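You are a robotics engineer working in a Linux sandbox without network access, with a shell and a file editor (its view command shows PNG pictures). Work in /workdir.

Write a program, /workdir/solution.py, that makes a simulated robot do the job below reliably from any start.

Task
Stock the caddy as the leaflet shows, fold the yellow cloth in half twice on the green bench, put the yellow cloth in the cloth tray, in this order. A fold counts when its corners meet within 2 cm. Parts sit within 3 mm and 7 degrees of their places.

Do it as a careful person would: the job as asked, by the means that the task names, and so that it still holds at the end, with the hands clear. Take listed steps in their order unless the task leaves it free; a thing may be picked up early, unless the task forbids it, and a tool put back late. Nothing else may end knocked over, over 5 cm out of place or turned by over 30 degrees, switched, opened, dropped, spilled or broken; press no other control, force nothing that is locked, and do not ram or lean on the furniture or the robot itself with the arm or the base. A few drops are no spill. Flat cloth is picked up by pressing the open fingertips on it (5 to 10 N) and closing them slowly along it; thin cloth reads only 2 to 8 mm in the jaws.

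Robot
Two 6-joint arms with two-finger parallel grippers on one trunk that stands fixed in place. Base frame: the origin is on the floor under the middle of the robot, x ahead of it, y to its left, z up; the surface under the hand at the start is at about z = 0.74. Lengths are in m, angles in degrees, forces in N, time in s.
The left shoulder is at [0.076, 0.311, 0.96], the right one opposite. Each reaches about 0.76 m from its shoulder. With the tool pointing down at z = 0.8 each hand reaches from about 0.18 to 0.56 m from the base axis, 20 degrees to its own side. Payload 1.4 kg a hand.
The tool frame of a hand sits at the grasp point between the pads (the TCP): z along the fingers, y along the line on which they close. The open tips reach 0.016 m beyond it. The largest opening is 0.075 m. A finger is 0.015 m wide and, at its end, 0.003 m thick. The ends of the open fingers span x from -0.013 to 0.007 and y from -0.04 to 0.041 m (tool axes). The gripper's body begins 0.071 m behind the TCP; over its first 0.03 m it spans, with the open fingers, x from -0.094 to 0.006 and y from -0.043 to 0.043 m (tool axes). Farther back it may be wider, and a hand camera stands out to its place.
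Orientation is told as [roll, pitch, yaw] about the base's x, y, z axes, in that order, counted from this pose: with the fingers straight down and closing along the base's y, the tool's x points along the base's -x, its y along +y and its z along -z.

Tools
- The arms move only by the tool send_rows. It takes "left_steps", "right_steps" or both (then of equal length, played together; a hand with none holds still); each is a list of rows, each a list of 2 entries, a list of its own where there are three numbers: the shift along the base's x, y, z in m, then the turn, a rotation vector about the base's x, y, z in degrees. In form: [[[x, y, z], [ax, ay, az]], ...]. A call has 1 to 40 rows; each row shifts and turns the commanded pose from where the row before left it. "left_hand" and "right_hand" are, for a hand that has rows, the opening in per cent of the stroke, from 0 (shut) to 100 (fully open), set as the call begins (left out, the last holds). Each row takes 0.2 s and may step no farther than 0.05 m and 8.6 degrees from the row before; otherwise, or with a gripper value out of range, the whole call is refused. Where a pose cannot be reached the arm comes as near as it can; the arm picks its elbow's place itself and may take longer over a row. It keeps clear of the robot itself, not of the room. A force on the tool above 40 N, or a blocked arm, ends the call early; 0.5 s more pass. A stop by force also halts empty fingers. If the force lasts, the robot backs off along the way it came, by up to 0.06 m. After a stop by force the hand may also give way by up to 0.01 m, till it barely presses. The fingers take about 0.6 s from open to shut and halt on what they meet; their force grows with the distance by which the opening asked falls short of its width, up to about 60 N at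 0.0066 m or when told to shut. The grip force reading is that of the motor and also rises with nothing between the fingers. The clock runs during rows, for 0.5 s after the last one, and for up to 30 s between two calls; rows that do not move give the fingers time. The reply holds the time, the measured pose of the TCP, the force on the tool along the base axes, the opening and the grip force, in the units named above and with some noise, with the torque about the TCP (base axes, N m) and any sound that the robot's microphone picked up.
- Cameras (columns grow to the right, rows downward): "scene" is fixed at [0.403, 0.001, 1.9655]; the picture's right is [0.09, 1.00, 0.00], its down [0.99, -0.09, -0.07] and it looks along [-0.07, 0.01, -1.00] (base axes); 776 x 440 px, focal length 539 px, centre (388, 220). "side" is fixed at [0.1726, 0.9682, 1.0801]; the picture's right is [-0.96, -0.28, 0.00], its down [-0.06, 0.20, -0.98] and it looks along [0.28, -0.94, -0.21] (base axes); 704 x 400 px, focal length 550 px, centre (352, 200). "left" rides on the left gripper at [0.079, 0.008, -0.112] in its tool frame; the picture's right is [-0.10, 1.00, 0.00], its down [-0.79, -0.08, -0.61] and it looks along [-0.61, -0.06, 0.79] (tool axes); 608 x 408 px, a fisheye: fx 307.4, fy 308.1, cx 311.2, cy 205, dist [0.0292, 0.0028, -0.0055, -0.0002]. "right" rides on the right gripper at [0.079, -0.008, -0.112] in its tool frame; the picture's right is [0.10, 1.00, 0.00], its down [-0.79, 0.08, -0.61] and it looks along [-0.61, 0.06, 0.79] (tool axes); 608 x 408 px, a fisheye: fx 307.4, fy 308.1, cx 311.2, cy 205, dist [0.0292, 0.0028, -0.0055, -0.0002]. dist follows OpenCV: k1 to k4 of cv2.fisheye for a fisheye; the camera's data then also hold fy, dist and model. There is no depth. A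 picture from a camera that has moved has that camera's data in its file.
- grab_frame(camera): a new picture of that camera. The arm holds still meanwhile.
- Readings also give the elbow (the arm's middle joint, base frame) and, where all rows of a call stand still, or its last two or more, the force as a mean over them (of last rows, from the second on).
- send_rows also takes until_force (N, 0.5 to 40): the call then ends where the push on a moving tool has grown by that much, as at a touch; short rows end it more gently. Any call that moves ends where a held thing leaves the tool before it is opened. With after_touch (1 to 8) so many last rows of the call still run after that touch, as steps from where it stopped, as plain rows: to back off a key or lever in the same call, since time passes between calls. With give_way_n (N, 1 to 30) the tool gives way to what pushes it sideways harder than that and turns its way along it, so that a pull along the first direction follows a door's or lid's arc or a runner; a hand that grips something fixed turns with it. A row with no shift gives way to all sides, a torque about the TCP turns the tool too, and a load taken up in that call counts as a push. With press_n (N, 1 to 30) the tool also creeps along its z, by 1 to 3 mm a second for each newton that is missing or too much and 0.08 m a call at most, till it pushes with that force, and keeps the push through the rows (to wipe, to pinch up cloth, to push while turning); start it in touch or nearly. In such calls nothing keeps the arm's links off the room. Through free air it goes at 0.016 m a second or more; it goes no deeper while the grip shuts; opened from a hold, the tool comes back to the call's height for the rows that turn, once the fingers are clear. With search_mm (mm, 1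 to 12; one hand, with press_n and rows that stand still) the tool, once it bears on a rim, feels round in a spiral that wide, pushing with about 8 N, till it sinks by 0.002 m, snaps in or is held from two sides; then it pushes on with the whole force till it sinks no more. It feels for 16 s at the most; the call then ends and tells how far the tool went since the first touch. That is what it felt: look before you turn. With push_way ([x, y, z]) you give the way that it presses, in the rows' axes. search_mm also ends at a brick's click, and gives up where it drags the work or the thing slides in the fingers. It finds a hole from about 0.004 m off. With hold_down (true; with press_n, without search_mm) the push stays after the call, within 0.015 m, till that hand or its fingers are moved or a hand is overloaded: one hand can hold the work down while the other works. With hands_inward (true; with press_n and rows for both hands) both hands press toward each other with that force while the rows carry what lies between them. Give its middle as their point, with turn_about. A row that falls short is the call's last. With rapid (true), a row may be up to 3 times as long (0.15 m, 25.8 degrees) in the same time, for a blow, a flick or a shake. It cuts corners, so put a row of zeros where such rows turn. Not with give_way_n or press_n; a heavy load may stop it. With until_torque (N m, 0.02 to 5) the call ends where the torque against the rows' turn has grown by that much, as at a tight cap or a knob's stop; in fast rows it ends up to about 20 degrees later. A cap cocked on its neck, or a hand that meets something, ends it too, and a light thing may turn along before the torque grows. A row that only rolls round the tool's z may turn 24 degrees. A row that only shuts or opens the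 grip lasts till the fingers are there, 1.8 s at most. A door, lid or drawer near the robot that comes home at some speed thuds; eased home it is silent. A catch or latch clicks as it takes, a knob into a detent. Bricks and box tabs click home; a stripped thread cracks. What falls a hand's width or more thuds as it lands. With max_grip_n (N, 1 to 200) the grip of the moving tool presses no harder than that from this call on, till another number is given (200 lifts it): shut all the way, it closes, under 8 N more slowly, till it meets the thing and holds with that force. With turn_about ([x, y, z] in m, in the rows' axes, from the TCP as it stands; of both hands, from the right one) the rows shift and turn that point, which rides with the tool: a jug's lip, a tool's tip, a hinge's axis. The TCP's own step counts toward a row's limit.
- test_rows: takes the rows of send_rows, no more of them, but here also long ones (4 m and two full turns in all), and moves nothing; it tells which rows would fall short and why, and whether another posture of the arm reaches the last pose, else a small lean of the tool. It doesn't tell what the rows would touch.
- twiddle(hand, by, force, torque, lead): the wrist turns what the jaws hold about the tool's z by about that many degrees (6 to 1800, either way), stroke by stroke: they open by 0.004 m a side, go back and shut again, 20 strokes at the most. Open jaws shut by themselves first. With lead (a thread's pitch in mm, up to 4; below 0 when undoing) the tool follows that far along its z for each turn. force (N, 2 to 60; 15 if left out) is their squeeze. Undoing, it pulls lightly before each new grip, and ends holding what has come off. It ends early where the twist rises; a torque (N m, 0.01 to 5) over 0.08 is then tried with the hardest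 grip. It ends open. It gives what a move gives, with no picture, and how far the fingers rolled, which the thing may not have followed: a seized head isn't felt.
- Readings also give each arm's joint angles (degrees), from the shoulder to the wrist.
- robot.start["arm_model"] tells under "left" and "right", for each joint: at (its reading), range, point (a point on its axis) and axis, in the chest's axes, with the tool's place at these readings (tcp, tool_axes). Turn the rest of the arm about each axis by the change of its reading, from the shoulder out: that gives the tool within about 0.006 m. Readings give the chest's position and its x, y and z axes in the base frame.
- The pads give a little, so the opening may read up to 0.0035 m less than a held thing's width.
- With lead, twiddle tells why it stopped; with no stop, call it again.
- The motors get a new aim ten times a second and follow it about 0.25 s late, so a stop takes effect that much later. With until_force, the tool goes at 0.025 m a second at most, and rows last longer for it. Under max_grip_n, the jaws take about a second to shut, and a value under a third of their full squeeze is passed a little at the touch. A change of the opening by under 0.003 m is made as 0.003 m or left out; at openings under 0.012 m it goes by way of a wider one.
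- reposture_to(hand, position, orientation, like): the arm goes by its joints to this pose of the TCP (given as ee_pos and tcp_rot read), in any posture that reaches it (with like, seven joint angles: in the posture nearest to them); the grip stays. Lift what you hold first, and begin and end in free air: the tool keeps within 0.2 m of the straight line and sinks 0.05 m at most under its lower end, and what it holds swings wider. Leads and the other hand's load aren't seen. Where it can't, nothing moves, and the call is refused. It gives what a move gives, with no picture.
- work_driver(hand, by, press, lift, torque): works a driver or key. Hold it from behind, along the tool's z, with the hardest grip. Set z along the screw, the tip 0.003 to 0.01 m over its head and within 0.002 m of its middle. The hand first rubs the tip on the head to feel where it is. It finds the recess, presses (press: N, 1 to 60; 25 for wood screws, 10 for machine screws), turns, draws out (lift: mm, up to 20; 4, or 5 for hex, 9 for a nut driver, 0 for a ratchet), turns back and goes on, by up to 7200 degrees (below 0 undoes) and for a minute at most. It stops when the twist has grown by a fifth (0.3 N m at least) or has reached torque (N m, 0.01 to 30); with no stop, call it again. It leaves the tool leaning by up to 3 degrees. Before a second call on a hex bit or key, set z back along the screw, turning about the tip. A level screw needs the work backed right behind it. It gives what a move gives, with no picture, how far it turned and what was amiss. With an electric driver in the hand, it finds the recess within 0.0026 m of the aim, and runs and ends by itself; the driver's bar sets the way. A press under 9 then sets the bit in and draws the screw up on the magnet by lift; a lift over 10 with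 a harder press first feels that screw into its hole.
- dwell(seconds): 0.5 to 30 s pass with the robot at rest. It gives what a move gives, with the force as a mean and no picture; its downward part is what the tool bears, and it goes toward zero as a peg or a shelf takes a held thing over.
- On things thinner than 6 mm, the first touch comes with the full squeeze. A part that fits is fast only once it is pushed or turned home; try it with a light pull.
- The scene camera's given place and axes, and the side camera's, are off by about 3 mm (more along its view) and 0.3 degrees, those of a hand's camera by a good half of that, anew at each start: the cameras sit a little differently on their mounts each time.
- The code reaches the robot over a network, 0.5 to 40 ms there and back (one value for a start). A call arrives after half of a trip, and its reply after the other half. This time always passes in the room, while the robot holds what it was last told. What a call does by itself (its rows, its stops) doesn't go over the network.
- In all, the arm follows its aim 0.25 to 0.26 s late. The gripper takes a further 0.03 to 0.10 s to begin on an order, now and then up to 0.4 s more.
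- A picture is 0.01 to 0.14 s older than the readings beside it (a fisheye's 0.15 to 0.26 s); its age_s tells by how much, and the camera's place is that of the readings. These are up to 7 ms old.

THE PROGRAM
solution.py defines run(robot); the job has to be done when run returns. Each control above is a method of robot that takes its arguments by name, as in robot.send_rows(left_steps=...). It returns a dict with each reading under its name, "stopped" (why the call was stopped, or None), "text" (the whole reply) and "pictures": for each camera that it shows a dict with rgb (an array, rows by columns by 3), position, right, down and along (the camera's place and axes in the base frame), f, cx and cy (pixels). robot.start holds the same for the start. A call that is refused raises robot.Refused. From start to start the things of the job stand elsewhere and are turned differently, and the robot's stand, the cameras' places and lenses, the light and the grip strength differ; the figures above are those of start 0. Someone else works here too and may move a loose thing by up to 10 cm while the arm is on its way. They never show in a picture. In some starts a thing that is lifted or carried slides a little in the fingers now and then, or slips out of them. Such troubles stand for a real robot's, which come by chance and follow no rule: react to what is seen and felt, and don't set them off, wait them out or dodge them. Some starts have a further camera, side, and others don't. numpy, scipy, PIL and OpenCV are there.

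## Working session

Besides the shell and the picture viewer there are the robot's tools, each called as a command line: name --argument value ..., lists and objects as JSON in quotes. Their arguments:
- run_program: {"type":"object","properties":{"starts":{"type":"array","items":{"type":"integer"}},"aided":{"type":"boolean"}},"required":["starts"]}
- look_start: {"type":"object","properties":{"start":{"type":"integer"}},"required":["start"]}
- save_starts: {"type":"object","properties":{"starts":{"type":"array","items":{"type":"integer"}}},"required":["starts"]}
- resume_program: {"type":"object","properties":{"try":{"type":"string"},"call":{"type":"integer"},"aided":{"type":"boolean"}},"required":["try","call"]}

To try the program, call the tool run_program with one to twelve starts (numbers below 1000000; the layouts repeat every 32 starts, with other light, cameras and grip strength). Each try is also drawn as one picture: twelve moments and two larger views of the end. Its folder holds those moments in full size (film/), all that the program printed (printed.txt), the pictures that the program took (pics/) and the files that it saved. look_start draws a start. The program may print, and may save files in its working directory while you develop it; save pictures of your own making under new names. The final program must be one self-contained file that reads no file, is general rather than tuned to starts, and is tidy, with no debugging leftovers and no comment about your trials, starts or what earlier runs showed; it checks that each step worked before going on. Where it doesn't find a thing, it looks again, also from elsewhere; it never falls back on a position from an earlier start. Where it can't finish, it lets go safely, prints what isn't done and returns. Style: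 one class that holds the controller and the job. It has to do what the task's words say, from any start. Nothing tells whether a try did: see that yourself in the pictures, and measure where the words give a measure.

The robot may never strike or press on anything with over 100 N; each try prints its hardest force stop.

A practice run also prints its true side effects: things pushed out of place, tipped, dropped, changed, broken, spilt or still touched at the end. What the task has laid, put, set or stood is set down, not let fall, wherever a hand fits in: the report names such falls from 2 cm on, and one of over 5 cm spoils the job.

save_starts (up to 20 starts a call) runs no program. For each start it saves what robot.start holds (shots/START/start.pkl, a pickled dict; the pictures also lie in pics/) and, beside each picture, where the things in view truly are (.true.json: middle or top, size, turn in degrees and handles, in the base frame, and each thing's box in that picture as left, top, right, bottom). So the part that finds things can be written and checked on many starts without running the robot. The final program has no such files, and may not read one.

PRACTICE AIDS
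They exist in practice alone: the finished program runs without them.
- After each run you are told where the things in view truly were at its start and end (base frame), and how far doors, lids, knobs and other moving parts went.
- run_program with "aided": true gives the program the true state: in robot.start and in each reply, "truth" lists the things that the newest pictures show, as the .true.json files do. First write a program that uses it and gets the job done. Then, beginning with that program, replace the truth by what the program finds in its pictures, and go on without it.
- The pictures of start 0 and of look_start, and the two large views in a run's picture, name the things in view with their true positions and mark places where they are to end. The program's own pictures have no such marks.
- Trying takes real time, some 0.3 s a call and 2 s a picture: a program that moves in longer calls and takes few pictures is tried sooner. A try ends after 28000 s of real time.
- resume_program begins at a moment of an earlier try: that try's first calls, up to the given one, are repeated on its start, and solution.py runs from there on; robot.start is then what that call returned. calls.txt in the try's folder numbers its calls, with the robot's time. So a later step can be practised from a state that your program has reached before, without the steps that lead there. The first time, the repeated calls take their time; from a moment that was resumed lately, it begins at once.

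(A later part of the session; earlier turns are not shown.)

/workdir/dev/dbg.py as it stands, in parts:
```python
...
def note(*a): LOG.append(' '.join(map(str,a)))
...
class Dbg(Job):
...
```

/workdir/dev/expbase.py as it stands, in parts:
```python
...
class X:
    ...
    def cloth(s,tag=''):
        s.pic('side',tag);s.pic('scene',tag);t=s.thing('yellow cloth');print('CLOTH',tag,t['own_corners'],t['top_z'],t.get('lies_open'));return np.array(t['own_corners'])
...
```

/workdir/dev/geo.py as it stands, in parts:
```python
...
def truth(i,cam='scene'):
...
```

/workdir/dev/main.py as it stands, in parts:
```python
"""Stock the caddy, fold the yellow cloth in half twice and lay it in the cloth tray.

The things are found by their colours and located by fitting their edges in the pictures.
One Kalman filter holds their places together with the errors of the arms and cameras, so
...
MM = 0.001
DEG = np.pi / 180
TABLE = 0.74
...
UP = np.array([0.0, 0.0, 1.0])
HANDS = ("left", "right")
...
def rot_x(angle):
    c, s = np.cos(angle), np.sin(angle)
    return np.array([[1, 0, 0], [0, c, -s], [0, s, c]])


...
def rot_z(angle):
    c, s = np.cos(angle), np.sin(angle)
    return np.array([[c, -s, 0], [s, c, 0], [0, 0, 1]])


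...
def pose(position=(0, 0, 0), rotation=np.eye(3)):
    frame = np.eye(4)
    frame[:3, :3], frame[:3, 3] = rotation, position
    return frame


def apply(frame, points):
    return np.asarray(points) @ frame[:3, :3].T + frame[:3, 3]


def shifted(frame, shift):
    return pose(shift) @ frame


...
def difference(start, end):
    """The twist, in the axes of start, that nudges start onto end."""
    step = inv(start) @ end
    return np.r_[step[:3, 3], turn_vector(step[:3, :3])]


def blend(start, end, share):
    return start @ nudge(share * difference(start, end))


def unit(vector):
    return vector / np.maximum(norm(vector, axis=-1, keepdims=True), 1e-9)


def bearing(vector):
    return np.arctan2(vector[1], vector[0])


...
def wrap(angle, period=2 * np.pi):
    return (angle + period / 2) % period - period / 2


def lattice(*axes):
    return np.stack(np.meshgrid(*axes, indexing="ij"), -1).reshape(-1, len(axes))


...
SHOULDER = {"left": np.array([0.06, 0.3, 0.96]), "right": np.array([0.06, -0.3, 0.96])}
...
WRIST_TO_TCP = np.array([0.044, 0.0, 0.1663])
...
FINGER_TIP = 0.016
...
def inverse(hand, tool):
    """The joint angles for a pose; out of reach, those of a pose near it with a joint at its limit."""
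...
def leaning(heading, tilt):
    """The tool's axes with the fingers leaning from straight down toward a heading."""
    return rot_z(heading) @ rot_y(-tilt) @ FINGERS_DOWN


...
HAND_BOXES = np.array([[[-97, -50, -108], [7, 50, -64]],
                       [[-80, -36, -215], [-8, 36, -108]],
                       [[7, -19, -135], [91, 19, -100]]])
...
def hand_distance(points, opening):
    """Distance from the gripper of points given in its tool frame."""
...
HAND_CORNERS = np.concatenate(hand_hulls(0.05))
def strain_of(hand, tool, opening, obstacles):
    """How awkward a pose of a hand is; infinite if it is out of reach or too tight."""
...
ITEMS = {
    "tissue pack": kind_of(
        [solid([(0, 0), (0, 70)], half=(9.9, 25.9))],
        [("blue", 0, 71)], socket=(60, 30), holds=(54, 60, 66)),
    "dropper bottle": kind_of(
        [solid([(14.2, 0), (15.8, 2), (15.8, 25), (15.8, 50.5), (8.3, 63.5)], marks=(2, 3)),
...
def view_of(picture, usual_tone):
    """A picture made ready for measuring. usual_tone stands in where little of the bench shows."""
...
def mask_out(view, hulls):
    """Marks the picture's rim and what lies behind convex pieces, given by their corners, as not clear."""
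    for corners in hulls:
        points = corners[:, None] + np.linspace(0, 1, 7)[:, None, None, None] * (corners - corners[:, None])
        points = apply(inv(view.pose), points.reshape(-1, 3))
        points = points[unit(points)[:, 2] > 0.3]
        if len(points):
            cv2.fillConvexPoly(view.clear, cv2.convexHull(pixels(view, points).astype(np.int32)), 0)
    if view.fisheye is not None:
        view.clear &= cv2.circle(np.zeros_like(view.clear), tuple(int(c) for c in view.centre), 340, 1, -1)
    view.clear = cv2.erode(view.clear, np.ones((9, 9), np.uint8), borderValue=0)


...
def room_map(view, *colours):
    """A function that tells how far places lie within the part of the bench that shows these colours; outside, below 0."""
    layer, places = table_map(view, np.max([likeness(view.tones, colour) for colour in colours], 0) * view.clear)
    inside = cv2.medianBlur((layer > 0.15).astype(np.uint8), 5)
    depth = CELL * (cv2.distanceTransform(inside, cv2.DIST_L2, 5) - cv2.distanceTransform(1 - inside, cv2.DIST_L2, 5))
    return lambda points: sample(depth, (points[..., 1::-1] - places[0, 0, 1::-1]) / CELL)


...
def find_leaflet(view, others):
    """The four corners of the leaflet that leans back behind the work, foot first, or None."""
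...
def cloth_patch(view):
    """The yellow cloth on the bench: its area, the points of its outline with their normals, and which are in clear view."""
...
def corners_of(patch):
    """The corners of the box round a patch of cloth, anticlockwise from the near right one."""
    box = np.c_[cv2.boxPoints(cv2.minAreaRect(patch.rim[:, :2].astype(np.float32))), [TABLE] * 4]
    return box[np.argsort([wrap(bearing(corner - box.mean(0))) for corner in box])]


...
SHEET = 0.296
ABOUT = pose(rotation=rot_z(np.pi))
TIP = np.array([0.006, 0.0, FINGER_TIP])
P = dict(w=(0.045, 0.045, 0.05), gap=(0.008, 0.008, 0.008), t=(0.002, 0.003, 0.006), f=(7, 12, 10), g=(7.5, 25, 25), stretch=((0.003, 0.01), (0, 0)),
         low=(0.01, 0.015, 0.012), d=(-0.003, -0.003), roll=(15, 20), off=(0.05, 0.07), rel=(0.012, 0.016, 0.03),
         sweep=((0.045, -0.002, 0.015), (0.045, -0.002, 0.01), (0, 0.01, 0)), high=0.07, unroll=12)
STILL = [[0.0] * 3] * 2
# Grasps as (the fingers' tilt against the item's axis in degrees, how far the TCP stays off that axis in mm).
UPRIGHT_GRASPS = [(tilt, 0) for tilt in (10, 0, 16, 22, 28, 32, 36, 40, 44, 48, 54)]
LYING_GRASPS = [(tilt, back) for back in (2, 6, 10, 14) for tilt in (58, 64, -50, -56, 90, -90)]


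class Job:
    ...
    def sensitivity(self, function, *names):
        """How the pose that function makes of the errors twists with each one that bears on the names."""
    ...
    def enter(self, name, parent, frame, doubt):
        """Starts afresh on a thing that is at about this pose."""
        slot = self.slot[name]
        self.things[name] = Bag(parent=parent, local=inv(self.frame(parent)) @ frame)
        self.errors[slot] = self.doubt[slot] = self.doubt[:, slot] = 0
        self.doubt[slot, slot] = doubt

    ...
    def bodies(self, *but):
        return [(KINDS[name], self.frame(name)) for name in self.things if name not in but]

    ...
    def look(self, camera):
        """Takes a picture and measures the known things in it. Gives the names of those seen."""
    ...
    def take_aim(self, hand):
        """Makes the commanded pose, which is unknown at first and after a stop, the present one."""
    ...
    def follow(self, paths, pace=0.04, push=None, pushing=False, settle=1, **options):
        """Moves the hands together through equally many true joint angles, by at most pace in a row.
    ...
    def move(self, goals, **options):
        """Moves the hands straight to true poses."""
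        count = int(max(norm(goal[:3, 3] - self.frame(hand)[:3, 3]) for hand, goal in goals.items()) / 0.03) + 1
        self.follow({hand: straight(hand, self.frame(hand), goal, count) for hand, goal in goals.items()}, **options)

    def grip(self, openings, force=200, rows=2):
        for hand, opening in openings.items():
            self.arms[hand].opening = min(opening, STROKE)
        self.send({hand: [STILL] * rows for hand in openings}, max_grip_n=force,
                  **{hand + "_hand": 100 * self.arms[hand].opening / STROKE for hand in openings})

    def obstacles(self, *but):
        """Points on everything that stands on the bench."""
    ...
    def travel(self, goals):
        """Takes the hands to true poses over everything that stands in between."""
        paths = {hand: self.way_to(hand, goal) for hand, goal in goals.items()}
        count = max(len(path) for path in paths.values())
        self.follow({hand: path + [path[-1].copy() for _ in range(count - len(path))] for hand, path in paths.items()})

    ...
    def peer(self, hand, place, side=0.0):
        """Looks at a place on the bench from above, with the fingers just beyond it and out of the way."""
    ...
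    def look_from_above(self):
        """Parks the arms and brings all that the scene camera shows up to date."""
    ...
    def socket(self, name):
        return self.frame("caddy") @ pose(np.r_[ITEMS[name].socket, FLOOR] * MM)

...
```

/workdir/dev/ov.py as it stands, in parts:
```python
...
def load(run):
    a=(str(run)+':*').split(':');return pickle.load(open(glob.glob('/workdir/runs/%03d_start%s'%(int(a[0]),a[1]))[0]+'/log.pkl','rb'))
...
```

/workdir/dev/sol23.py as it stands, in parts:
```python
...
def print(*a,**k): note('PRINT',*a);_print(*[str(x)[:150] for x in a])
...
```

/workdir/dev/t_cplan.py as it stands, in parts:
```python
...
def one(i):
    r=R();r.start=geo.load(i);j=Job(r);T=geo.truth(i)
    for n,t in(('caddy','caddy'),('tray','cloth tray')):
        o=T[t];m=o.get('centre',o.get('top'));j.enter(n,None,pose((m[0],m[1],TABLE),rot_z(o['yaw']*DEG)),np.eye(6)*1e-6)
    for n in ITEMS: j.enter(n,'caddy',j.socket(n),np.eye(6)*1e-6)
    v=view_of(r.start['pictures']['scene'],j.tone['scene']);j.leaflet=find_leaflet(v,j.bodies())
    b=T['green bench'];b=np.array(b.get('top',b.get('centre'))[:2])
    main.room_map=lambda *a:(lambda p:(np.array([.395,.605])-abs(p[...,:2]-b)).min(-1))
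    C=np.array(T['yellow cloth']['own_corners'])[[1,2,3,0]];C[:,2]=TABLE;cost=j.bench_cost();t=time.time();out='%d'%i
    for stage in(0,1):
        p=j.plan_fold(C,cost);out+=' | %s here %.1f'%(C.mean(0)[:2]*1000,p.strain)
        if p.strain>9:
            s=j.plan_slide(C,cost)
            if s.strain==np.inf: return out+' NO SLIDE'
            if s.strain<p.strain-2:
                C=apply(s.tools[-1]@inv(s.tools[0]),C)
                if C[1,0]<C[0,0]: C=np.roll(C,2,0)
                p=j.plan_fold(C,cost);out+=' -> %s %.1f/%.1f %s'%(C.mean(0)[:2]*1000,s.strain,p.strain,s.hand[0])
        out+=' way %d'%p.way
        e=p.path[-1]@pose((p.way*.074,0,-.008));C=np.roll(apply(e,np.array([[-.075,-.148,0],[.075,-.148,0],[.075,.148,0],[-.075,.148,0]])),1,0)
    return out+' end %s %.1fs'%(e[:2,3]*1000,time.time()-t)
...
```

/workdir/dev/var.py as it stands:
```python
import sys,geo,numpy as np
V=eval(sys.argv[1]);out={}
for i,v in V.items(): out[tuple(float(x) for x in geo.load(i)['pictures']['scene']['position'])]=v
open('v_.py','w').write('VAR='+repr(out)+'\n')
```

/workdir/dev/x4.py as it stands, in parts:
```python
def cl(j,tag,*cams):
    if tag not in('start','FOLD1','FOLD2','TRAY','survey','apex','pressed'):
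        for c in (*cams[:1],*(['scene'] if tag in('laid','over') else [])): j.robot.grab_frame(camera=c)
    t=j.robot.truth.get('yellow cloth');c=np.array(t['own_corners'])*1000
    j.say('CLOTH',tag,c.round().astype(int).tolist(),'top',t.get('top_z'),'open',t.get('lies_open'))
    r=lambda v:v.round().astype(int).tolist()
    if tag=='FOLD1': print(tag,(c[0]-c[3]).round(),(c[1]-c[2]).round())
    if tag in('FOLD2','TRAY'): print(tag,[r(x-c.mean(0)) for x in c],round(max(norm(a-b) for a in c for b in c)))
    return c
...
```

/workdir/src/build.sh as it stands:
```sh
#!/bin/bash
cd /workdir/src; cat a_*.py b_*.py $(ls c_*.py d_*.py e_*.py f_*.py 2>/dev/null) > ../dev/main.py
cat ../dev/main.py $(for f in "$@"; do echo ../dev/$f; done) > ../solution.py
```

```bash
cd /workdir/src; cp e_cloth.py ../dev/e_cloth_flip.txt; cp ../dev/t1.py ../dev/t1_flip.txt
cat > e_cloth.py <<'E'

    # ---- seeing the cloth
    # Its corners are numbered anticlockwise, and edge k runs from corner k to the next. Edge 0 is the newest fold;
    # of the flat cloth, the edge on the right. The cloth's frame lies in its middle, with its x along edge 0.

    def corners(self, errors=None):
        return self.cloth + (self.errors if errors is None else errors)[self.slot["cloth"]].reshape(4, 3)

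    def place_cloth(self, corners, doubt):
        """Starts afresh on corners that are about here."""
        slot, self.cloth = self.slot["cloth"], corners
        self.errors[slot] = self.doubt[slot] = self.doubt[:, slot] = 0
        self.doubt[slot, slot] = np.diag([doubt ** 2, doubt ** 2, 0] * 4)

    @staticmethod
    def edge_frame(corners, edge, corner):
        """A frame at one of an edge's corners, with its x pointing off the cloth."""
        return pose(corners[corner], rot_z(bearing(corners[(edge + 1) % 4] - corners[edge]) - np.pi / 2))

    def cloth_frame(self, corners):
        """The cloth's frame, whose y is the line of the next fold, and half of its spans."""
        right, left = corners[:2].mean(0), corners[2:].mean(0)
        across = unit((left - right) * (1, 1, 0) if self.folds != 1 else np.cross(UP, corners[2] - corners[3]))
        half = np.array([norm(corners[2] - corners[3]), (left - right) @ across]) / 2
        return pose(np.r_[(left - half[1] * across)[:2], TABLE], rot_z(bearing(across) - np.pi / 2)), half

    def sight_cloth(self):
        """Learns from the cloth's outline near its corners in the newest picture. Gives the (corner, edge) pairs seen."""
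        def offsets(errors, rays):
            eye = self.eye(camera, errors)
            rays = rays @ eye[:3, :3].T
            points = eye[:3, 3] + rays * (level - eye[2, 3]) / rays[..., 2:]
            return apply(inv(self.edge_frame(self.corners(errors), edge, corner)), points)

        camera, seen = self.view.camera, set()
        mask_out(self.view, [apply(frame, lattice(*np.c_[-kind.half, kind.half], (0, kind.height))) for kind, frame in self.bodies()])
        patch = cloth_patch(self.view)
        if patch is None:
            return seen
        rays, normals = apply(inv(self.view.pose), patch.rim[patch.free]), patch.normals[patch.free]
        for span, corner, way in itertools.product(((0.045, 0.09), (0.006, 0.045)), range(4), (1, -1)):
            edge = (corner - (way < 0)) % 4
            frame, thickness = self.edge_frame(self.corners(), edge, corner), self.cloth[corner, 2] - TABLE
            beyond, _, above = apply(inv(frame), self.view.pose[:3, 3])
            level = TABLE + (thickness if beyond < 0 else 0.5 * MM)
            out, along, _ = offsets(self.errors, rays).T
            piece = np.flatnonzero((normals @ frame[:3, 0] > 0.85) & (way * along > span[0]) & (way * along < span[1]) & (abs(out) < 0.07))
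            if len(piece) < 6:
                continue
            piece = piece[abs(out[piece] - np.sort(out[piece])[len(piece) // 2]) < 4 * MM]
            ray = rays[piece].mean(0)
            slope = self.sensitivity(lambda errors: pose(offsets(errors, ray)), camera, "cloth")[0]
            noise = 0.3 * thickness * (1 + abs(beyond) / above) + 0.02 * abs(along[piece].mean()) + 0.5 * norm(ray) / self.view.focal[0]
            spread, miss = slope @ self.doubt @ slope + noise ** 2, offsets(self.errors, ray)[0]
            if len(piece) >= 6 and miss ** 2 < 16 * spread:
                gain = self.doubt @ slope / spread
                self.errors -= gain * miss
                self.doubt -= np.outer(gain, gain) * spread
                seen.add((corner, edge))
        self.say("SIGHT", camera, len(seen), *(self.corners()[:, :2] * 1000))
        return seen

    def survey_cloth(self):
        for _ in range(3):
            self.look_from_above()
            patch = cloth_patch(self.view)
            if patch is not None:
                options = [np.roll(corners_of(patch), k, 0) for k in range(4)]
                corners = min(options, key=lambda option: abs(wrap(bearing(option[1] - option[0]) - self.cloth_yaw)))
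                self.place_cloth(corners + np.outer(CORNER_HEIGHTS[self.folds], MM * UP), 0.02)
                self.sight_cloth()
                return self.corners()
        raise RuntimeError("the cloth is nowhere to be seen")

    # ---- planning the cloth's moves

    def bench_cost(self):
        """A function that tells how badly the cloth would lie on a rectangle, given by its frame and half its spans."""
        floor, things = room_map(self.overview, "bench", "yellow"), cKDTree(self.obstacles()[:, :2])

        def cost(frame, half):
            points = apply(frame, lattice(*np.linspace(-half, half, 11).T, [0]))
            room = min(floor(points).min() + 0.015, things.query(points[:, :2])[0].min())
            return (max(0.02 - room, 0) / 0.008) ** 2

        return cost

    @staticmethod
    def fingertips(place, heading, tilt):
        """The tool's pose with the tips of its leaning fingers at a place."""
        return pose(place, leaning(heading, tilt)) @ pose(-TIP)

    @staticmethod
    def course_strain(hand, tools, obstacles):
        strain = 0
        for tool in tools:
            strain += strain_of(hand, shifted(tool, 6 * MM * UP), 0.03, obstacles) / len(tools)
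            if strain == np.inf:
                break
        return strain

    def fold_grasp(self, hand, tilt, half_width):
        """A tool's pose in the fold's frame: at one end of the fold, leaning in along it, and closing across it."""
        return self.fingertips((0, SIDE[hand] * (half_width - P["inset"][self.folds][hand == "right"]), 0), -SIDE[hand] * np.pi / 2, tilt)

    @staticmethod
    def laying(end, way):
        """The fold's poses from hanging to lying at end, with the cloth trailing toward way times its x."""
        return [end @ pose((way * P["trail"] * share, 0, P["low"] + (P["hang"] - P["low"]) * share)) for share in np.linspace(1, 0, 9)]

    def plan_fold(self, fold, half, cost, obstacles):
        """The easiest way to pinch the cloth along the fold and lay it down near by."""
        ends, best = [], Bag(strain=np.inf)
        for way, back, aside in itertools.product(P["ways"][self.folds], np.arange(0, 0.16, 0.03), np.arange(-0.04, 0.05, 0.02)):
            end = fold @ pose((-way * back, aside, 0))
            lying = end @ pose((way * SHEET / 4, 0, 0))
            ends.append((cost(lying, np.array([SHEET / 4 + 0.01, half[1]])) + (norm(lying[:2, 3] - WORK_PLACE) / 0.08) ** 2, way, end))
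        pinching = {hand: {tilt * DEG: k / 4 + self.course_strain(hand, [fold @ self.fold_grasp(hand, tilt * DEG, half[1])], obstacles)
                           for k, tilt in enumerate(P["tilts"][self.folds][hand == "right"])} for hand in HANDS}
        least = sum(min(strains.values()) for strains in pinching.values())
        for strain, way, end in sorted(ends, key=lambda option: option[0])[:16]:
            if strain + least >= best.strain:
                break
            tilts = {}
            for hand in HANDS:
                strains = {tilt: first + self.course_strain(hand, [frame @ self.fold_grasp(hand, tilt, half[1]) for frame in self.laying(end, way)[::-8]], obstacles)
                           for tilt, first in pinching[hand].items() if first < np.inf}
                tilts[hand] = min(strains, key=strains.get)
                strain += strains[tilts[hand]]
            if strain < best.strain:
                best = Bag(strain=strain, tilts=tilts, end=end, way=way)
        best.strain += cost(fold, half)
        return best

    def plan_slide(self, start, half, cost, obstacles):
        """The best way to slide the cloth, under two pressing hands, to where it is easy to fold."""
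        def between(end, share):
            return pose(start[:3, 3] + share * (end - start)[:3, 3], blend(start, end, share)[:3, :3])

        ends, best = [], Bag(strain=np.inf)
        for x, y, yaw in itertools.product(np.arange(-0.06, 0.07, 0.02), np.arange(-0.1, 0.11, 0.02), (-20, -10, 0, 10, 20)):
            end = pose((*(WORK_PLACE + (x, y)), TABLE), rot_z(yaw * DEG))
            effort = norm(difference(start, end) / (0.2, 0.2, 1, 1, 1, 1.5)) ** 2 + 0.2 * cost(between(end, 0.6), half)
            ends.append((effort + cost(end, half) + (np.hypot(x, y) / 0.08) ** 2 + (yaw / 20) ** 2, effort, end))
        spots = np.array(PRESS_SPOTS[self.folds])
        spots = spots * (-1 if self.folds and start[1, 0] > 0.3 else 1, 1, 1)
        for _, strain, end in sorted(ends, key=lambda option: option[0])[:20]:
            strain, tools = strain + self.plan_fold(end, half, cost, obstacles).strain, {}
            if strain >= best.strain:
                continue
            for hand, spot in zip(HANDS, spots):
                places = [apply(between(end, share), spot * (1 + 0.03 * share)) for share in np.linspace(0, 1, 9)]
                options = [[self.fingertips(place, bearing(place - SHOULDER[hand]), tilt * DEG) for place in places] for tilt in (30, 38, 20, 10)]
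                strains = [k / 2 + self.course_strain(hand, option[::4], obstacles) for k, option in enumerate(options)]
                strain, tools[hand] = strain + 0.2 * min(strains), options[np.argmin(strains)]
            if strain < best.strain:
                best = Bag(strain=strain, tools=tools, end=end)
        return best

    # ---- handling the cloth

    def rise(self, hands, height=0.06):
        self.move({hand: shifted(self.frame(hand), height * UP) for hand in hands}, pace=0.02)

    def carry(self, tools, **options):
        """Moves the hands together through lists of poses."""
        self.follow({hand: [inverse(hand, tool) for tool in tools[hand]] for hand in tools}, **options)

    def close_in(self, goals):
        """Brings the hands down near to their goals, a function of the cloth's place, which they refine by looking."""
        def above(height):
            return {hand: shifted(tool, height * UP) for hand, tool in goals().items()}

        self.travel(above(0.1))
        for height in (0.05, 0.015):
            for hand in goals():
                self.look(hand)
                self.sight_cloth()
            self.move(above(height), pace=0.02)
        for hand in goals():
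            self.look(hand)
            self.sight_cloth()

    def slide_cloth(self, slide):
        push = (-P["slide"] * UP, TIP)
        self.grip(dict.fromkeys(HANDS, 0.012))
        self.travel({hand: shifted(tools[0], 0.04 * UP) for hand, tools in slide.tools.items()})
        self.move({hand: tools[0] for hand, tools in slide.tools.items()}, pace=0.012, push=push)
        self.carry({hand: tools[1:] for hand, tools in slide.tools.items()}, pace=0.012, push=push, pushing=True)
        self.rise(HANDS)
        self.cloth_yaw = bearing(slide.end[:, 0])

    def pinch(self, goals):
        stage = self.folds
        self.grip(dict.fromkeys(goals(), P["w"][stage]))
        self.close_in(goals)
        self.move(goals(), pace=0.006, push=(-P["f"][stage] * UP, TIP), settle=2)
        self.cl("touch", *goals())
        self.grip(dict.fromkeys(goals(), 0), force=P["g"][stage], rows=12 if P["g"][stage] < 8 else 6)
        soft = {hand: self.arms[hand].gap for hand in goals()}
        self.grip(dict.fromkeys(goals(), 0))
        self.say("PINCH", *["%s soft %.1f firm %.1f %s" % (hand, soft[hand] * 1000, self.arms[hand].gap * 1000, self.arms[hand].force) for hand in soft])
        self.cl("pinched", *soft)

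    def make_room(self):
        """Slides the cloth to where both hands can fold it, and gives the plan for that."""
        for attempt in range(4):
            (frame, half), cost, obstacles = self.cloth_frame(self.survey_cloth()), self.bench_cost(), self.obstacles()
            self.cl("survey")
            plan = self.plan_fold(frame, half, cost, obstacles)
            self.say("HERE %.1f" % plan.strain, frame[:2, 3] * 1000, round(bearing(frame[:, 0]) / DEG), half * 2000)
            if plan.strain < 6 + 2 * attempt or attempt == 3:
                break
            slide = self.plan_slide(frame, half, cost, obstacles)
            if slide.strain >= plan.strain - 2:
                break
            self.say("SLIDE %.1f" % slide.strain, slide.end[:2, 3] * 1000, round(bearing(slide.end[:, 0]) / DEG))
            self.slide_cloth(slide)
        if plan.strain == np.inf:
            raise RuntimeError("there is no room to fold the cloth")
        self.say("PLAN %.1f" % plan.strain, plan.way, plan.end[:2, 3] * 1000, [round(t / DEG) for t in plan.tilts.values()])
        return plan

    def fold(self):
        """Pinches the cloth at both ends of its midline, lifts it till both halves hang, and lays it down sideways."""
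        def goals():
            frame, half = self.cloth_frame(self.corners())
            return {hand: frame @ pose((plan.way * P["bias"][self.folds], 0, 0)) @ self.fold_grasp(hand, tilt, half[1]) for hand, tilt in plan.tilts.items()}

        def take(frames, stretch, **options):
            self.carry({hand: [frame @ self.fold_grasp(hand, tilt, width + stretch) for frame in frames] for hand, tilt in plan.tilts.items()}, **options)

        plan, stretch = self.make_room(), P["stretch"][self.folds]
        self.pinch(goals)
        fold, half = self.cloth_frame(self.corners())
        width, path = half[1] if self.folds else SHEET / 2, self.laying(plan.end, plan.way)
        top = shifted(fold, P["hang"] * UP)
        take([shifted(fold, 0.015 * UP)], stretch, pace=0.008)
        take([blend(fold, top, share) for share in np.linspace(0.25, 1, 6)], stretch, pace=0.025)
        take([blend(top, path[0], share) for share in np.linspace(0.125, 1, 8)], stretch, pace=0.025, settle=3)
        self.cl("lifted", *HANDS)
        take(path, stretch, pace=0.015)
        take(path[-1:], 0, pace=0.01)
        self.cl("laid", *HANDS)
        self.grip(dict.fromkeys(HANDS, P["rel"]), rows=3)
        self.rise(HANDS, 0.08)
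        self.folds, self.cloth_yaw, self.closed_end = self.folds + 1, bearing(plan.end[:, 0]) - plan.way * np.pi / 2, plan.way

    def stow_cloth(self):
        """Draws the folded cloth by its last fold over the tray's rim."""
        def hold(frame, half):
            return frame @ pose((self.closed_end * max(half[0] - P["at"], 0), P["deep"] - half[1], 0))

        def goals():
            return {"right": hold(*self.cloth_frame(self.corners())) @ pose(rotation=rot_x(P["lean"] * DEG)) @ best.grasp}

        (start, half), obstacles, best = self.cloth_frame(self.survey_cloth()), self.obstacles(), Bag(strain=np.inf)
        self.cl("FOLD2")
        ahead, high = unit(hold(np.eye(4), half)[:3, 3]), P["high"]
        for quarter, heading, tilt in itertools.product(range(4), (0, np.pi), (0, 10, 20, 30, 40)):
            end = hold(self.frame("tray") @ pose(4 * MM * UP, rot_z(quarter * np.pi / 2)), half)
            grasp = self.fingertips((0, 0, 0), heading, tilt * DEG)
            lift = [hold(start, half) @ pose(along * ahead + height * UP) for along, height in ((0, 0.02), (-0.4 * high, high))]
            down = [end @ pose(along * ahead + height * UP) for along, height in
                    ((-0.17, high), (-0.8 * high, high), (-0.4 * high + 0.006, high / 2 + 0.005), (0.012, 0.01))]
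            leg = down[0][:3, 3] - lift[-1][:3, 3]
            strain = (tilt / 25) ** 2 + 2 * norm(difference(start, end)[3:]) ** 2 + (norm(leg) - leg @ end[:3, :3] @ ahead) / 0.05
            if strain < best.strain:
                strain += self.course_strain("right", [frame @ grasp for frame in (hold(start, half), lift[-1], down[0], down[-1])], obstacles)
            if strain < best.strain:
                best = Bag(strain=strain, grasp=grasp, lift=lift, down=down, info=(quarter, round(heading), tilt, round(difference(start, end)[5] / DEG)))
        if best.strain == np.inf:
            raise RuntimeError("there is no way to the tray")
        self.say("PLAN3 %.1f" % best.strain, best.info)
        self.pinch(goals)
        lift, down = ([frame @ best.grasp for frame in frames] for frames in (best.lift, best.down))
        self.carry({"right": lift}, pace=0.015)
        self.cl("lifted", "right")
        self.carry({"right": [blend(start, end, k / 6) for start, end in zip(lift[-1:] + down, down[:2]) for k in range(1, 7)]}, pace=0.02, settle=3)
        self.cl("over", "right")
        self.carry({"right": down[2:]}, pace=0.015)
        self.cl("laid", "right")
        self.grip({"right": 0.03}, rows=3)
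        self.rise(["right"], 0.05)
E
python - <<'E'
import re
s=open('/workdir/src/c_core.py').read()
a=s.index('ABOUT = ');b=s.index('STILL = ')
s=s[:a]+'''TIP = np.array([0.006, 0.0, FINGER_TIP])
SIDE = {"left": 1, "right": -1}
WORK_PLACE = np.array([0.42, -0.04])
# By the number of folds made: how high the cloth's corners stand in mm, and where in its frame the hands press to slide it.
CORNER_HEIGHTS = ((2, 2, 2, 2), (10, 10, 4, 4), (14, 14, 9, 9))
PRESS_SPOTS = (((-0.08, 0.11, 0), (-0.08, -0.11, 0)), ((-0.105, 0.03, 0), (0.105, -0.025, 0)))
P = dict(w=(0.045, 0.055, 0.045), f=(10, 12, 10), g=(7.5, 25, 25), stretch=(0.008, 0.006), low=0.008, hang=0.16, trail=0.17, bias=(0.003, 0.005),
         inset=((0.014, 0.014), (0.014, 0.014)), tilts=(((15, 22, 30, 38),) * 2, ((35,), (35,))), ways=((1, -1), (1, -1)), slide=6, rel=0.025,
         at=0.02, deep=0.012, lean=7, high=0.06)
'''+s[b:]
s=s.replace('''None, None, None
        for hand in HANDS:
            tool''','''None, None, None
        self.cloth, self.cloth_yaw, self.folds, self.closed_end = None, 0.0, 0, 1
        for hand in HANDS:
            tool''')
open('/workdir/src/c_core.py','w').write(s)
E
cat > ../dev/t1.py <<'E'
from main import *;import geo,time,sys,main,re
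np.set_printoptions(precision=0,suppress=True,linewidth=200)
class R: pass
PTS=np.concatenate([lattice(*np.linspace(*b,4).T)*MM for b in HAND_BOXES]+[HAND_CORNERS])
def gap(a,b): return min(hand_distance(apply(inv(x)@y,PTS),.02).min() for x,y in((a,b),(b,a))),norm(apply(a,-WRIST_TO_TCP)-apply(b,-WRIST_TO_TCP))
def rect(f,a,b): return apply(f,[(-a,-b,0),(a,-b,0),(a,b,0),(-a,b,0)])
class J(Job):
    def say(s,*a):
        if a[0][:4]!='HERE': s.out+=' '+' '.join(map(str,a))
    def cl(s,*a): pass
    def pinch(s,*a): raise StopIteration
    def survey_cloth(s,*a): s.place_cloth(s.C,0);return s.C
    def slide_cloth(s,sl):
        s.C=apply(sl.end@inv(s.cloth_frame(s.C)[0]),s.C);s.say('gap',np.min([gap(a,b) for a,b in zip(*sl.tools.values())],0)*1000)
def one(i):
    r=R();r.start=geo.load(i);j=J(r);T=geo.truth(i);j.out=str(i);j.overview=None
    for n,t in(('caddy','caddy'),('tray','cloth tray')):
        o=T[t];m=o.get('centre',o.get('top'));j.enter(n,None,pose((m[0],m[1],TABLE),rot_z(o['yaw']*DEG)),np.eye(6)*1e-6)
    for n in ITEMS: j.enter(n,'caddy',j.socket(n),np.eye(6)*1e-6)
    v=view_of(r.start['pictures']['scene'],j.tone['scene']);j.leaflet=find_leaflet(v,j.bodies())
    b=T['green bench'];b=np.array(b.get('top',b.get('centre'))[:2])
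    j.out+=' e%d'%(1000*b[0]-395)
    main.room_map=lambda *a:(lambda p:(np.array([.395,.605])-abs(p[...,:2]-b)).min(-1))
    j.C=np.array(T['yellow cloth']['own_corners'])[[1,2,3,0]];j.C[:,2]=TABLE
    try:
        for k in(0,1):
            p=j.make_room();j.folds+=1;j.closed_end=p.way
            j.C=rect(p.end@pose((p.way*.07,0,0),rot_z(-p.way*np.pi/2)),(.148,.072)[k],.072)
        try: j.stow_cloth()
        except StopIteration as e: pass
    except RuntimeError as e: j.say(str(e))
    return j.out
if len(sys.argv)>2: P.update(eval(sys.argv[2]))
for i in eval(sys.argv[1]):
    t=time.time();print(re.sub(r'(\.\d)\d+|np.float64|\.(?=[ \]])',r'\1',one(i)).replace('  ',' ').replace('SLIDE','S').replace('PLAN','P'),'%.0fs'%(time.time()-t))
E
./build.sh; cd ../dev; time python t1.py "range(32)"
```

```text
0 e185 P 5.8 -1 [475 -84] [15, 15] S 4.3 [400 -40] 10 gap [ 83 250] P 3.2 -1 [459 -30] [35, 35] P3 2.5 (0, 0, 0, -47) 1s
1 e235 P 3.6 -1 [481 13] [15, 15] S 4.0 [420  0] 10 gap [ 81 246] P 3.1 -1 [483 -9] [35, 35] P3 10.0 (3, 0, 20, -95) 1s
2 e235 S 5.5 [420 60] -10 gap [ 83 270] P 5.1 -1 [446 35] [15, 15] S 3.9 [420 20] 10 gap [ 79 244] P 3.1 -1 [486 -9] [35, 35] P3 4.4 (3, 0, 10, -77) 4s
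3 e285 S 3.7 [460 40] 10 gap [ 83 267] P 3.6 -1 [493 26] [15, 15] S 4.4 [460  0] 10 gap [ 83 245] P 3.2 -1 [493 -14] [35, 35] P3 8.2 (3, 0, 20, -88) 4s
4 e185 P 3.2 -1 [487 -14] [15, 15] S 4.3 [400 -20] 10 gap [ 83 248] P 3.1 -1 [492 -24] [35, 35] P3 6.6 (3, 0, 10, -83) 1s
5 e285 S 3.6 [ 480 -100] 0 gap [ 96 254] P 3.4 -1 [480 -60] [15, 15] S 4.4 [480 -60] 10 gap [ 83 248] P 3.3 -1 [473 -21] [35, 35] P3 8.0 (3, 0, 30, -79) 3s
6 e235 S 3.5 [420 -80] 0 gap [ 90 259] P 3.1 -1 [480 -60] [15, 15] S 4.1 [400 -40] 10 gap [ 82 250] P 3.2 -1 [459 -30] [35, 35] P3 3.0 (0, 0, 0, -36) 4s
7 e235 P 3.2 -1 [491 -14] [15, 15] S 4.1 [400 -20] 10 gap [ 82 248] P 3.1 -1 [492 -24] [35, 35] P3 6.0 (3, 0, 10, -89) 1s
8 e185 P 3.6 -1 [485 -93] [15, 15] S 4.1 [400 -60] 0 gap [ 83 243] P 3.0 -1 [490 -40] [35, 35] P3 4.6 (3, 0, 0, -75) 1s
9 e235 P 3.4 -1 [490  1] [15, 15] S 4.0 [400 20] 10 gap [ 82 245] P 3.1 -1 [466 -9] [35, 35] P3 4.5 (0, 0, 0, -18) 1s
10 e335 S 4.6 [480 -60] 0 gap [ 90 255] P 4.2 -1 [510 -40] [15, 15] S 9.9 [480 -20] 0 gap [ 78 238] P 4.1 -1 [510 -40] [35, 35] P3 9.4 (3, 0, 30, -83) 3s
11 e185 P 7.0 -1 [462 -47] [15, 15] S 3.9 [400 -20] 0 gap [ 77 239] P 3.0 -1 [490 -60] [35, 35] P3 5.1 (0, 0, 0, 7) 4s
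12 e235 P 5.4 -1 [527 -48] [22, 15] S 3.9 [420 -20] 10 gap [ 83 248] P 3.1 -1 [479 -10] [35, 35] P3 4.5 (0, 0, 0, -16) 1s
13 e185 P 4.0 -1 [ 471 -102] [15, 15] S 4.1 [400 -60] 10 gap [ 83 252] P 3.2 -1 [485 -25] [35, 35] P3 5.2 (0, 0, 0, -26) 1s
14 e235 P 3.1 -1 [464 -54] [15, 15] S 4.1 [400 -20] 10 gap [ 81 248] P 3.2 -1 [463 -29] [35, 35] P3 9.6 (3, 0, 20, -93) 1s
15 e235 S 3.2 [440 -60] 0 gap [ 85 262] P 3.0 -1 [470 -40] [15, 15] S 4.0 [400 -20] 10 gap [ 81 248] P 3.1 -1 [492 -24] [35, 35] P3 5.2 (3, 0, 30, -62) 4s
16 e235 P 4.8 -1 [490 -99] [15, 15] S 4.6 [400 -80] 10 gap [ 84 253] P 3.5 -1 [452 -30] [35, 35] there is no way to the tray 1s
17 e235 S 4.7 [ 400 -100] 0 gap [ 96 259] P 3.5 -1 [490 -80] [15, 15] S 4.8 [400 -80] 0 gap [ 68 213] P 3.5 1 [310 -40] [35, 35] P3 8.0 (2, 3, 0, 5) 4s
18 e235 P 3.5 -1 [512 -4] [15, 15] S 4.1 [420  0] 10 gap [ 83 246] P 3.1 -1 [483 -9] [35, 35] P3 5.7 (3, 0, 10, -84) 1s
19 e335 S 4.6 [480 20] 0 gap [ 89 257] P 4.2 -1 [510 -20] [15, 15] S 9.9 [480 -20] 0 gap [ 78 238] P 4.2 -1 [510 -40] [35, 35] P3 12.9 (3, 0, 20, -105) 3s
20 e285 P 3.1 -1 [474 -37] [15, 15] S 4.3 [480  0] 10 gap [ 83 244] P 3.2 -1 [483 -20] [35, 35] P3 3.8 (3, 0, 10, -64) 1s
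21 e335 P 3.6 -1 [517 -20] [15, 15] S 9.3 [480  0] 0 gap [ 76 237] P 4.2 -1 [510 -40] [35, 35] P3 16.4 (3, 0, 30, -113) 1s
22 e235 S 3.2 [400 -60] 0 gap [ 84 265] P 3.0 -1 [460 -40] [15, 15] S 4.0 [400 -20] 10 gap [ 81 248] P 3.1 -1 [463 -29] [35, 35] P3 3.0 (0, 0, 0, -30) 4s
23 e285 P 3.5 -1 [471 -64] [15, 15] S 4.5 [480 -40] 10 gap [ 84 247] P 3.3 -1 [477 -20] [35, 35] P3 3.4 (0, 0, 0, -23) 1s
24 e285 S 3.6 [480  0] 10 gap [ 87 259] P 3.4 -1 [480  0] [15, 15] S 4.5 [460 -20] 10 gap [ 83 246] P 3.2 -1 [490 -15] [35, 35] P3 5.7 (0, 0, 0, 4) 4s
25 e185 P 4.5 -1 [512 14] [15, 15] S 3.8 [400  0] 0 gap [ 74 237] P 2.9 -1 [490 -40] [35, 35] P3 4.1 (3, 0, 0, -76) 1s
26 e235 P 3.7 -1 [485 -54] [15, 15] S 4.9 [400 -60] 0 gap [ 83 243] P 3.5 1 [310 -40] [35, 35] P3 21.2 (1, 3, 10, -87) 1s
27 e185 P 7.9 -1 [ 470 -149] [15, 15] S 9.0 [ 400 -140] 0 gap [ 47 184] P 4.8 1 [ 280 -100] [35, 35] P3 17.5 (1, 3, 10, -57) 3s
28 e235 S 4.3 [ 440 -120] 0 gap [ 89 265] P 4.3 -1 [ 500 -100] [15, 15] S 4.9 [ 400 -100] 0 gap [ 70 215] P 3.6 1 [310 -60] [35, 35] P3 15.1 (2, 3, 20, -36) 4s
29 e235 P 3.1 -1 [479 -14] [15, 15] S 4.1 [400 -20] 10 gap [ 82 248] P 3.0 -1 [492 -24] [35, 35] P3 6.5 (3, 0, 20, -79) 1s
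30 e235 P 3.2 -1 [483 -29] [15, 15] S 4.2 [400 -20] 10 gap [ 83 248] P 3.1 -1 [492 -24] [35, 35] P3 15.0 (3, 0, 30, -111) 1s
31 e185 P 4.4 -1 [476 69] [15, 15] S 4.3 [380 20] 10 gap [ 82 245] P 3.1 -1 [476 -4] [35, 35] P3 4.1 (3, 0, 0, -73) 1s
real	1m10.431s
user	1m10.311s
sys	0m0.248s
```

```bash
cd /workdir/dev; cat > x4.py <<'E'
def cl(j,tag,*cams):
    if cams:
        for c in (*(cams if tag in('pinched','lifted') and j.folds else cams[:1]),*(['scene'] if tag in('over',) else [])): j.robot.grab_frame(camera=c)
    t=j.robot.truth.get('yellow cloth');c=np.array(t['own_corners'])*1000
    ex=[]
    if tag in('touch','pinched'):
        for h in cams:
            tip=apply(j.frame(h),TIP)*1000;y=j.frame(h)[:3,1]
            ex+=[h[0],tip.round().astype(int).tolist(),'roll %.1f'%(y[2]/DEG),'d',((c-tip)@y).round().astype(int).tolist()]
    j.say('CLOTH',tag,c.round().astype(int).tolist(),*ex,'top',t.get('top_z'))
    r=lambda v:v.round().astype(int).tolist()
    if tag=='survey' and j.folds==1: print('F1',r(c[0]-c[3]),r(c[1]-c[2]))
    if tag in('FOLD2','TRAY'): print(tag,[r(x-c.mean(0)) for x in c],round(max(norm(a-b) for a in c for b in c)))
    return c
Dbg.cl=cl
VAR={}
def experiment(j):
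    for h in HANDS: j.take_aim(h)
    j.look_from_above()
    c=cl(j,'start');V=VAR[min(VAR,key=lambda k:norm(j.scene_pose[:3,3]-k))];P.update(V);note('VAR',V)
    for side in (.3,-.4): j.peer('left',j.frame('caddy')[:3,3],side)
    j.survey_cloth()
    for side in (.25,-.25): j.peer('right',j.corners().mean(0),side);j.sight_cloth()
    j.fold();j.fold();j.stow_cloth()
    j.look_from_above();cl(j,'TRAY')
E
cat > mk.py <<'E'
A=dict(w=(.045,.045,.045),f=(7,7,10),g=(7.5,7.5,25))
B=dict(w=(.045,.06,.045),f=(10,12,10),g=(7.5,25,25))
C=dict(w=(.04,.05,.045),f=(14,16,10),g=(25,25,25))
D=dict(w=(.05,.072,.045),f=(10,14,10),g=(25,7.5,25))
m=dict(at=.074);h=dict(high=.11)
V={7:{**A,**m},39:{**B,**m},29:C,61:{**D,**m},3:{**A,**h},35:B,26:{**C,**m},58:{**D,**h},10:{**B,**m,**h},42:{**C,**m},19:{**A,**m},51:D}
print(V)
E
python var.py "$(python mk.py)"; cd ../src; ./build.sh dbg.py x4.py v_.py
```

```text
(no output)
```

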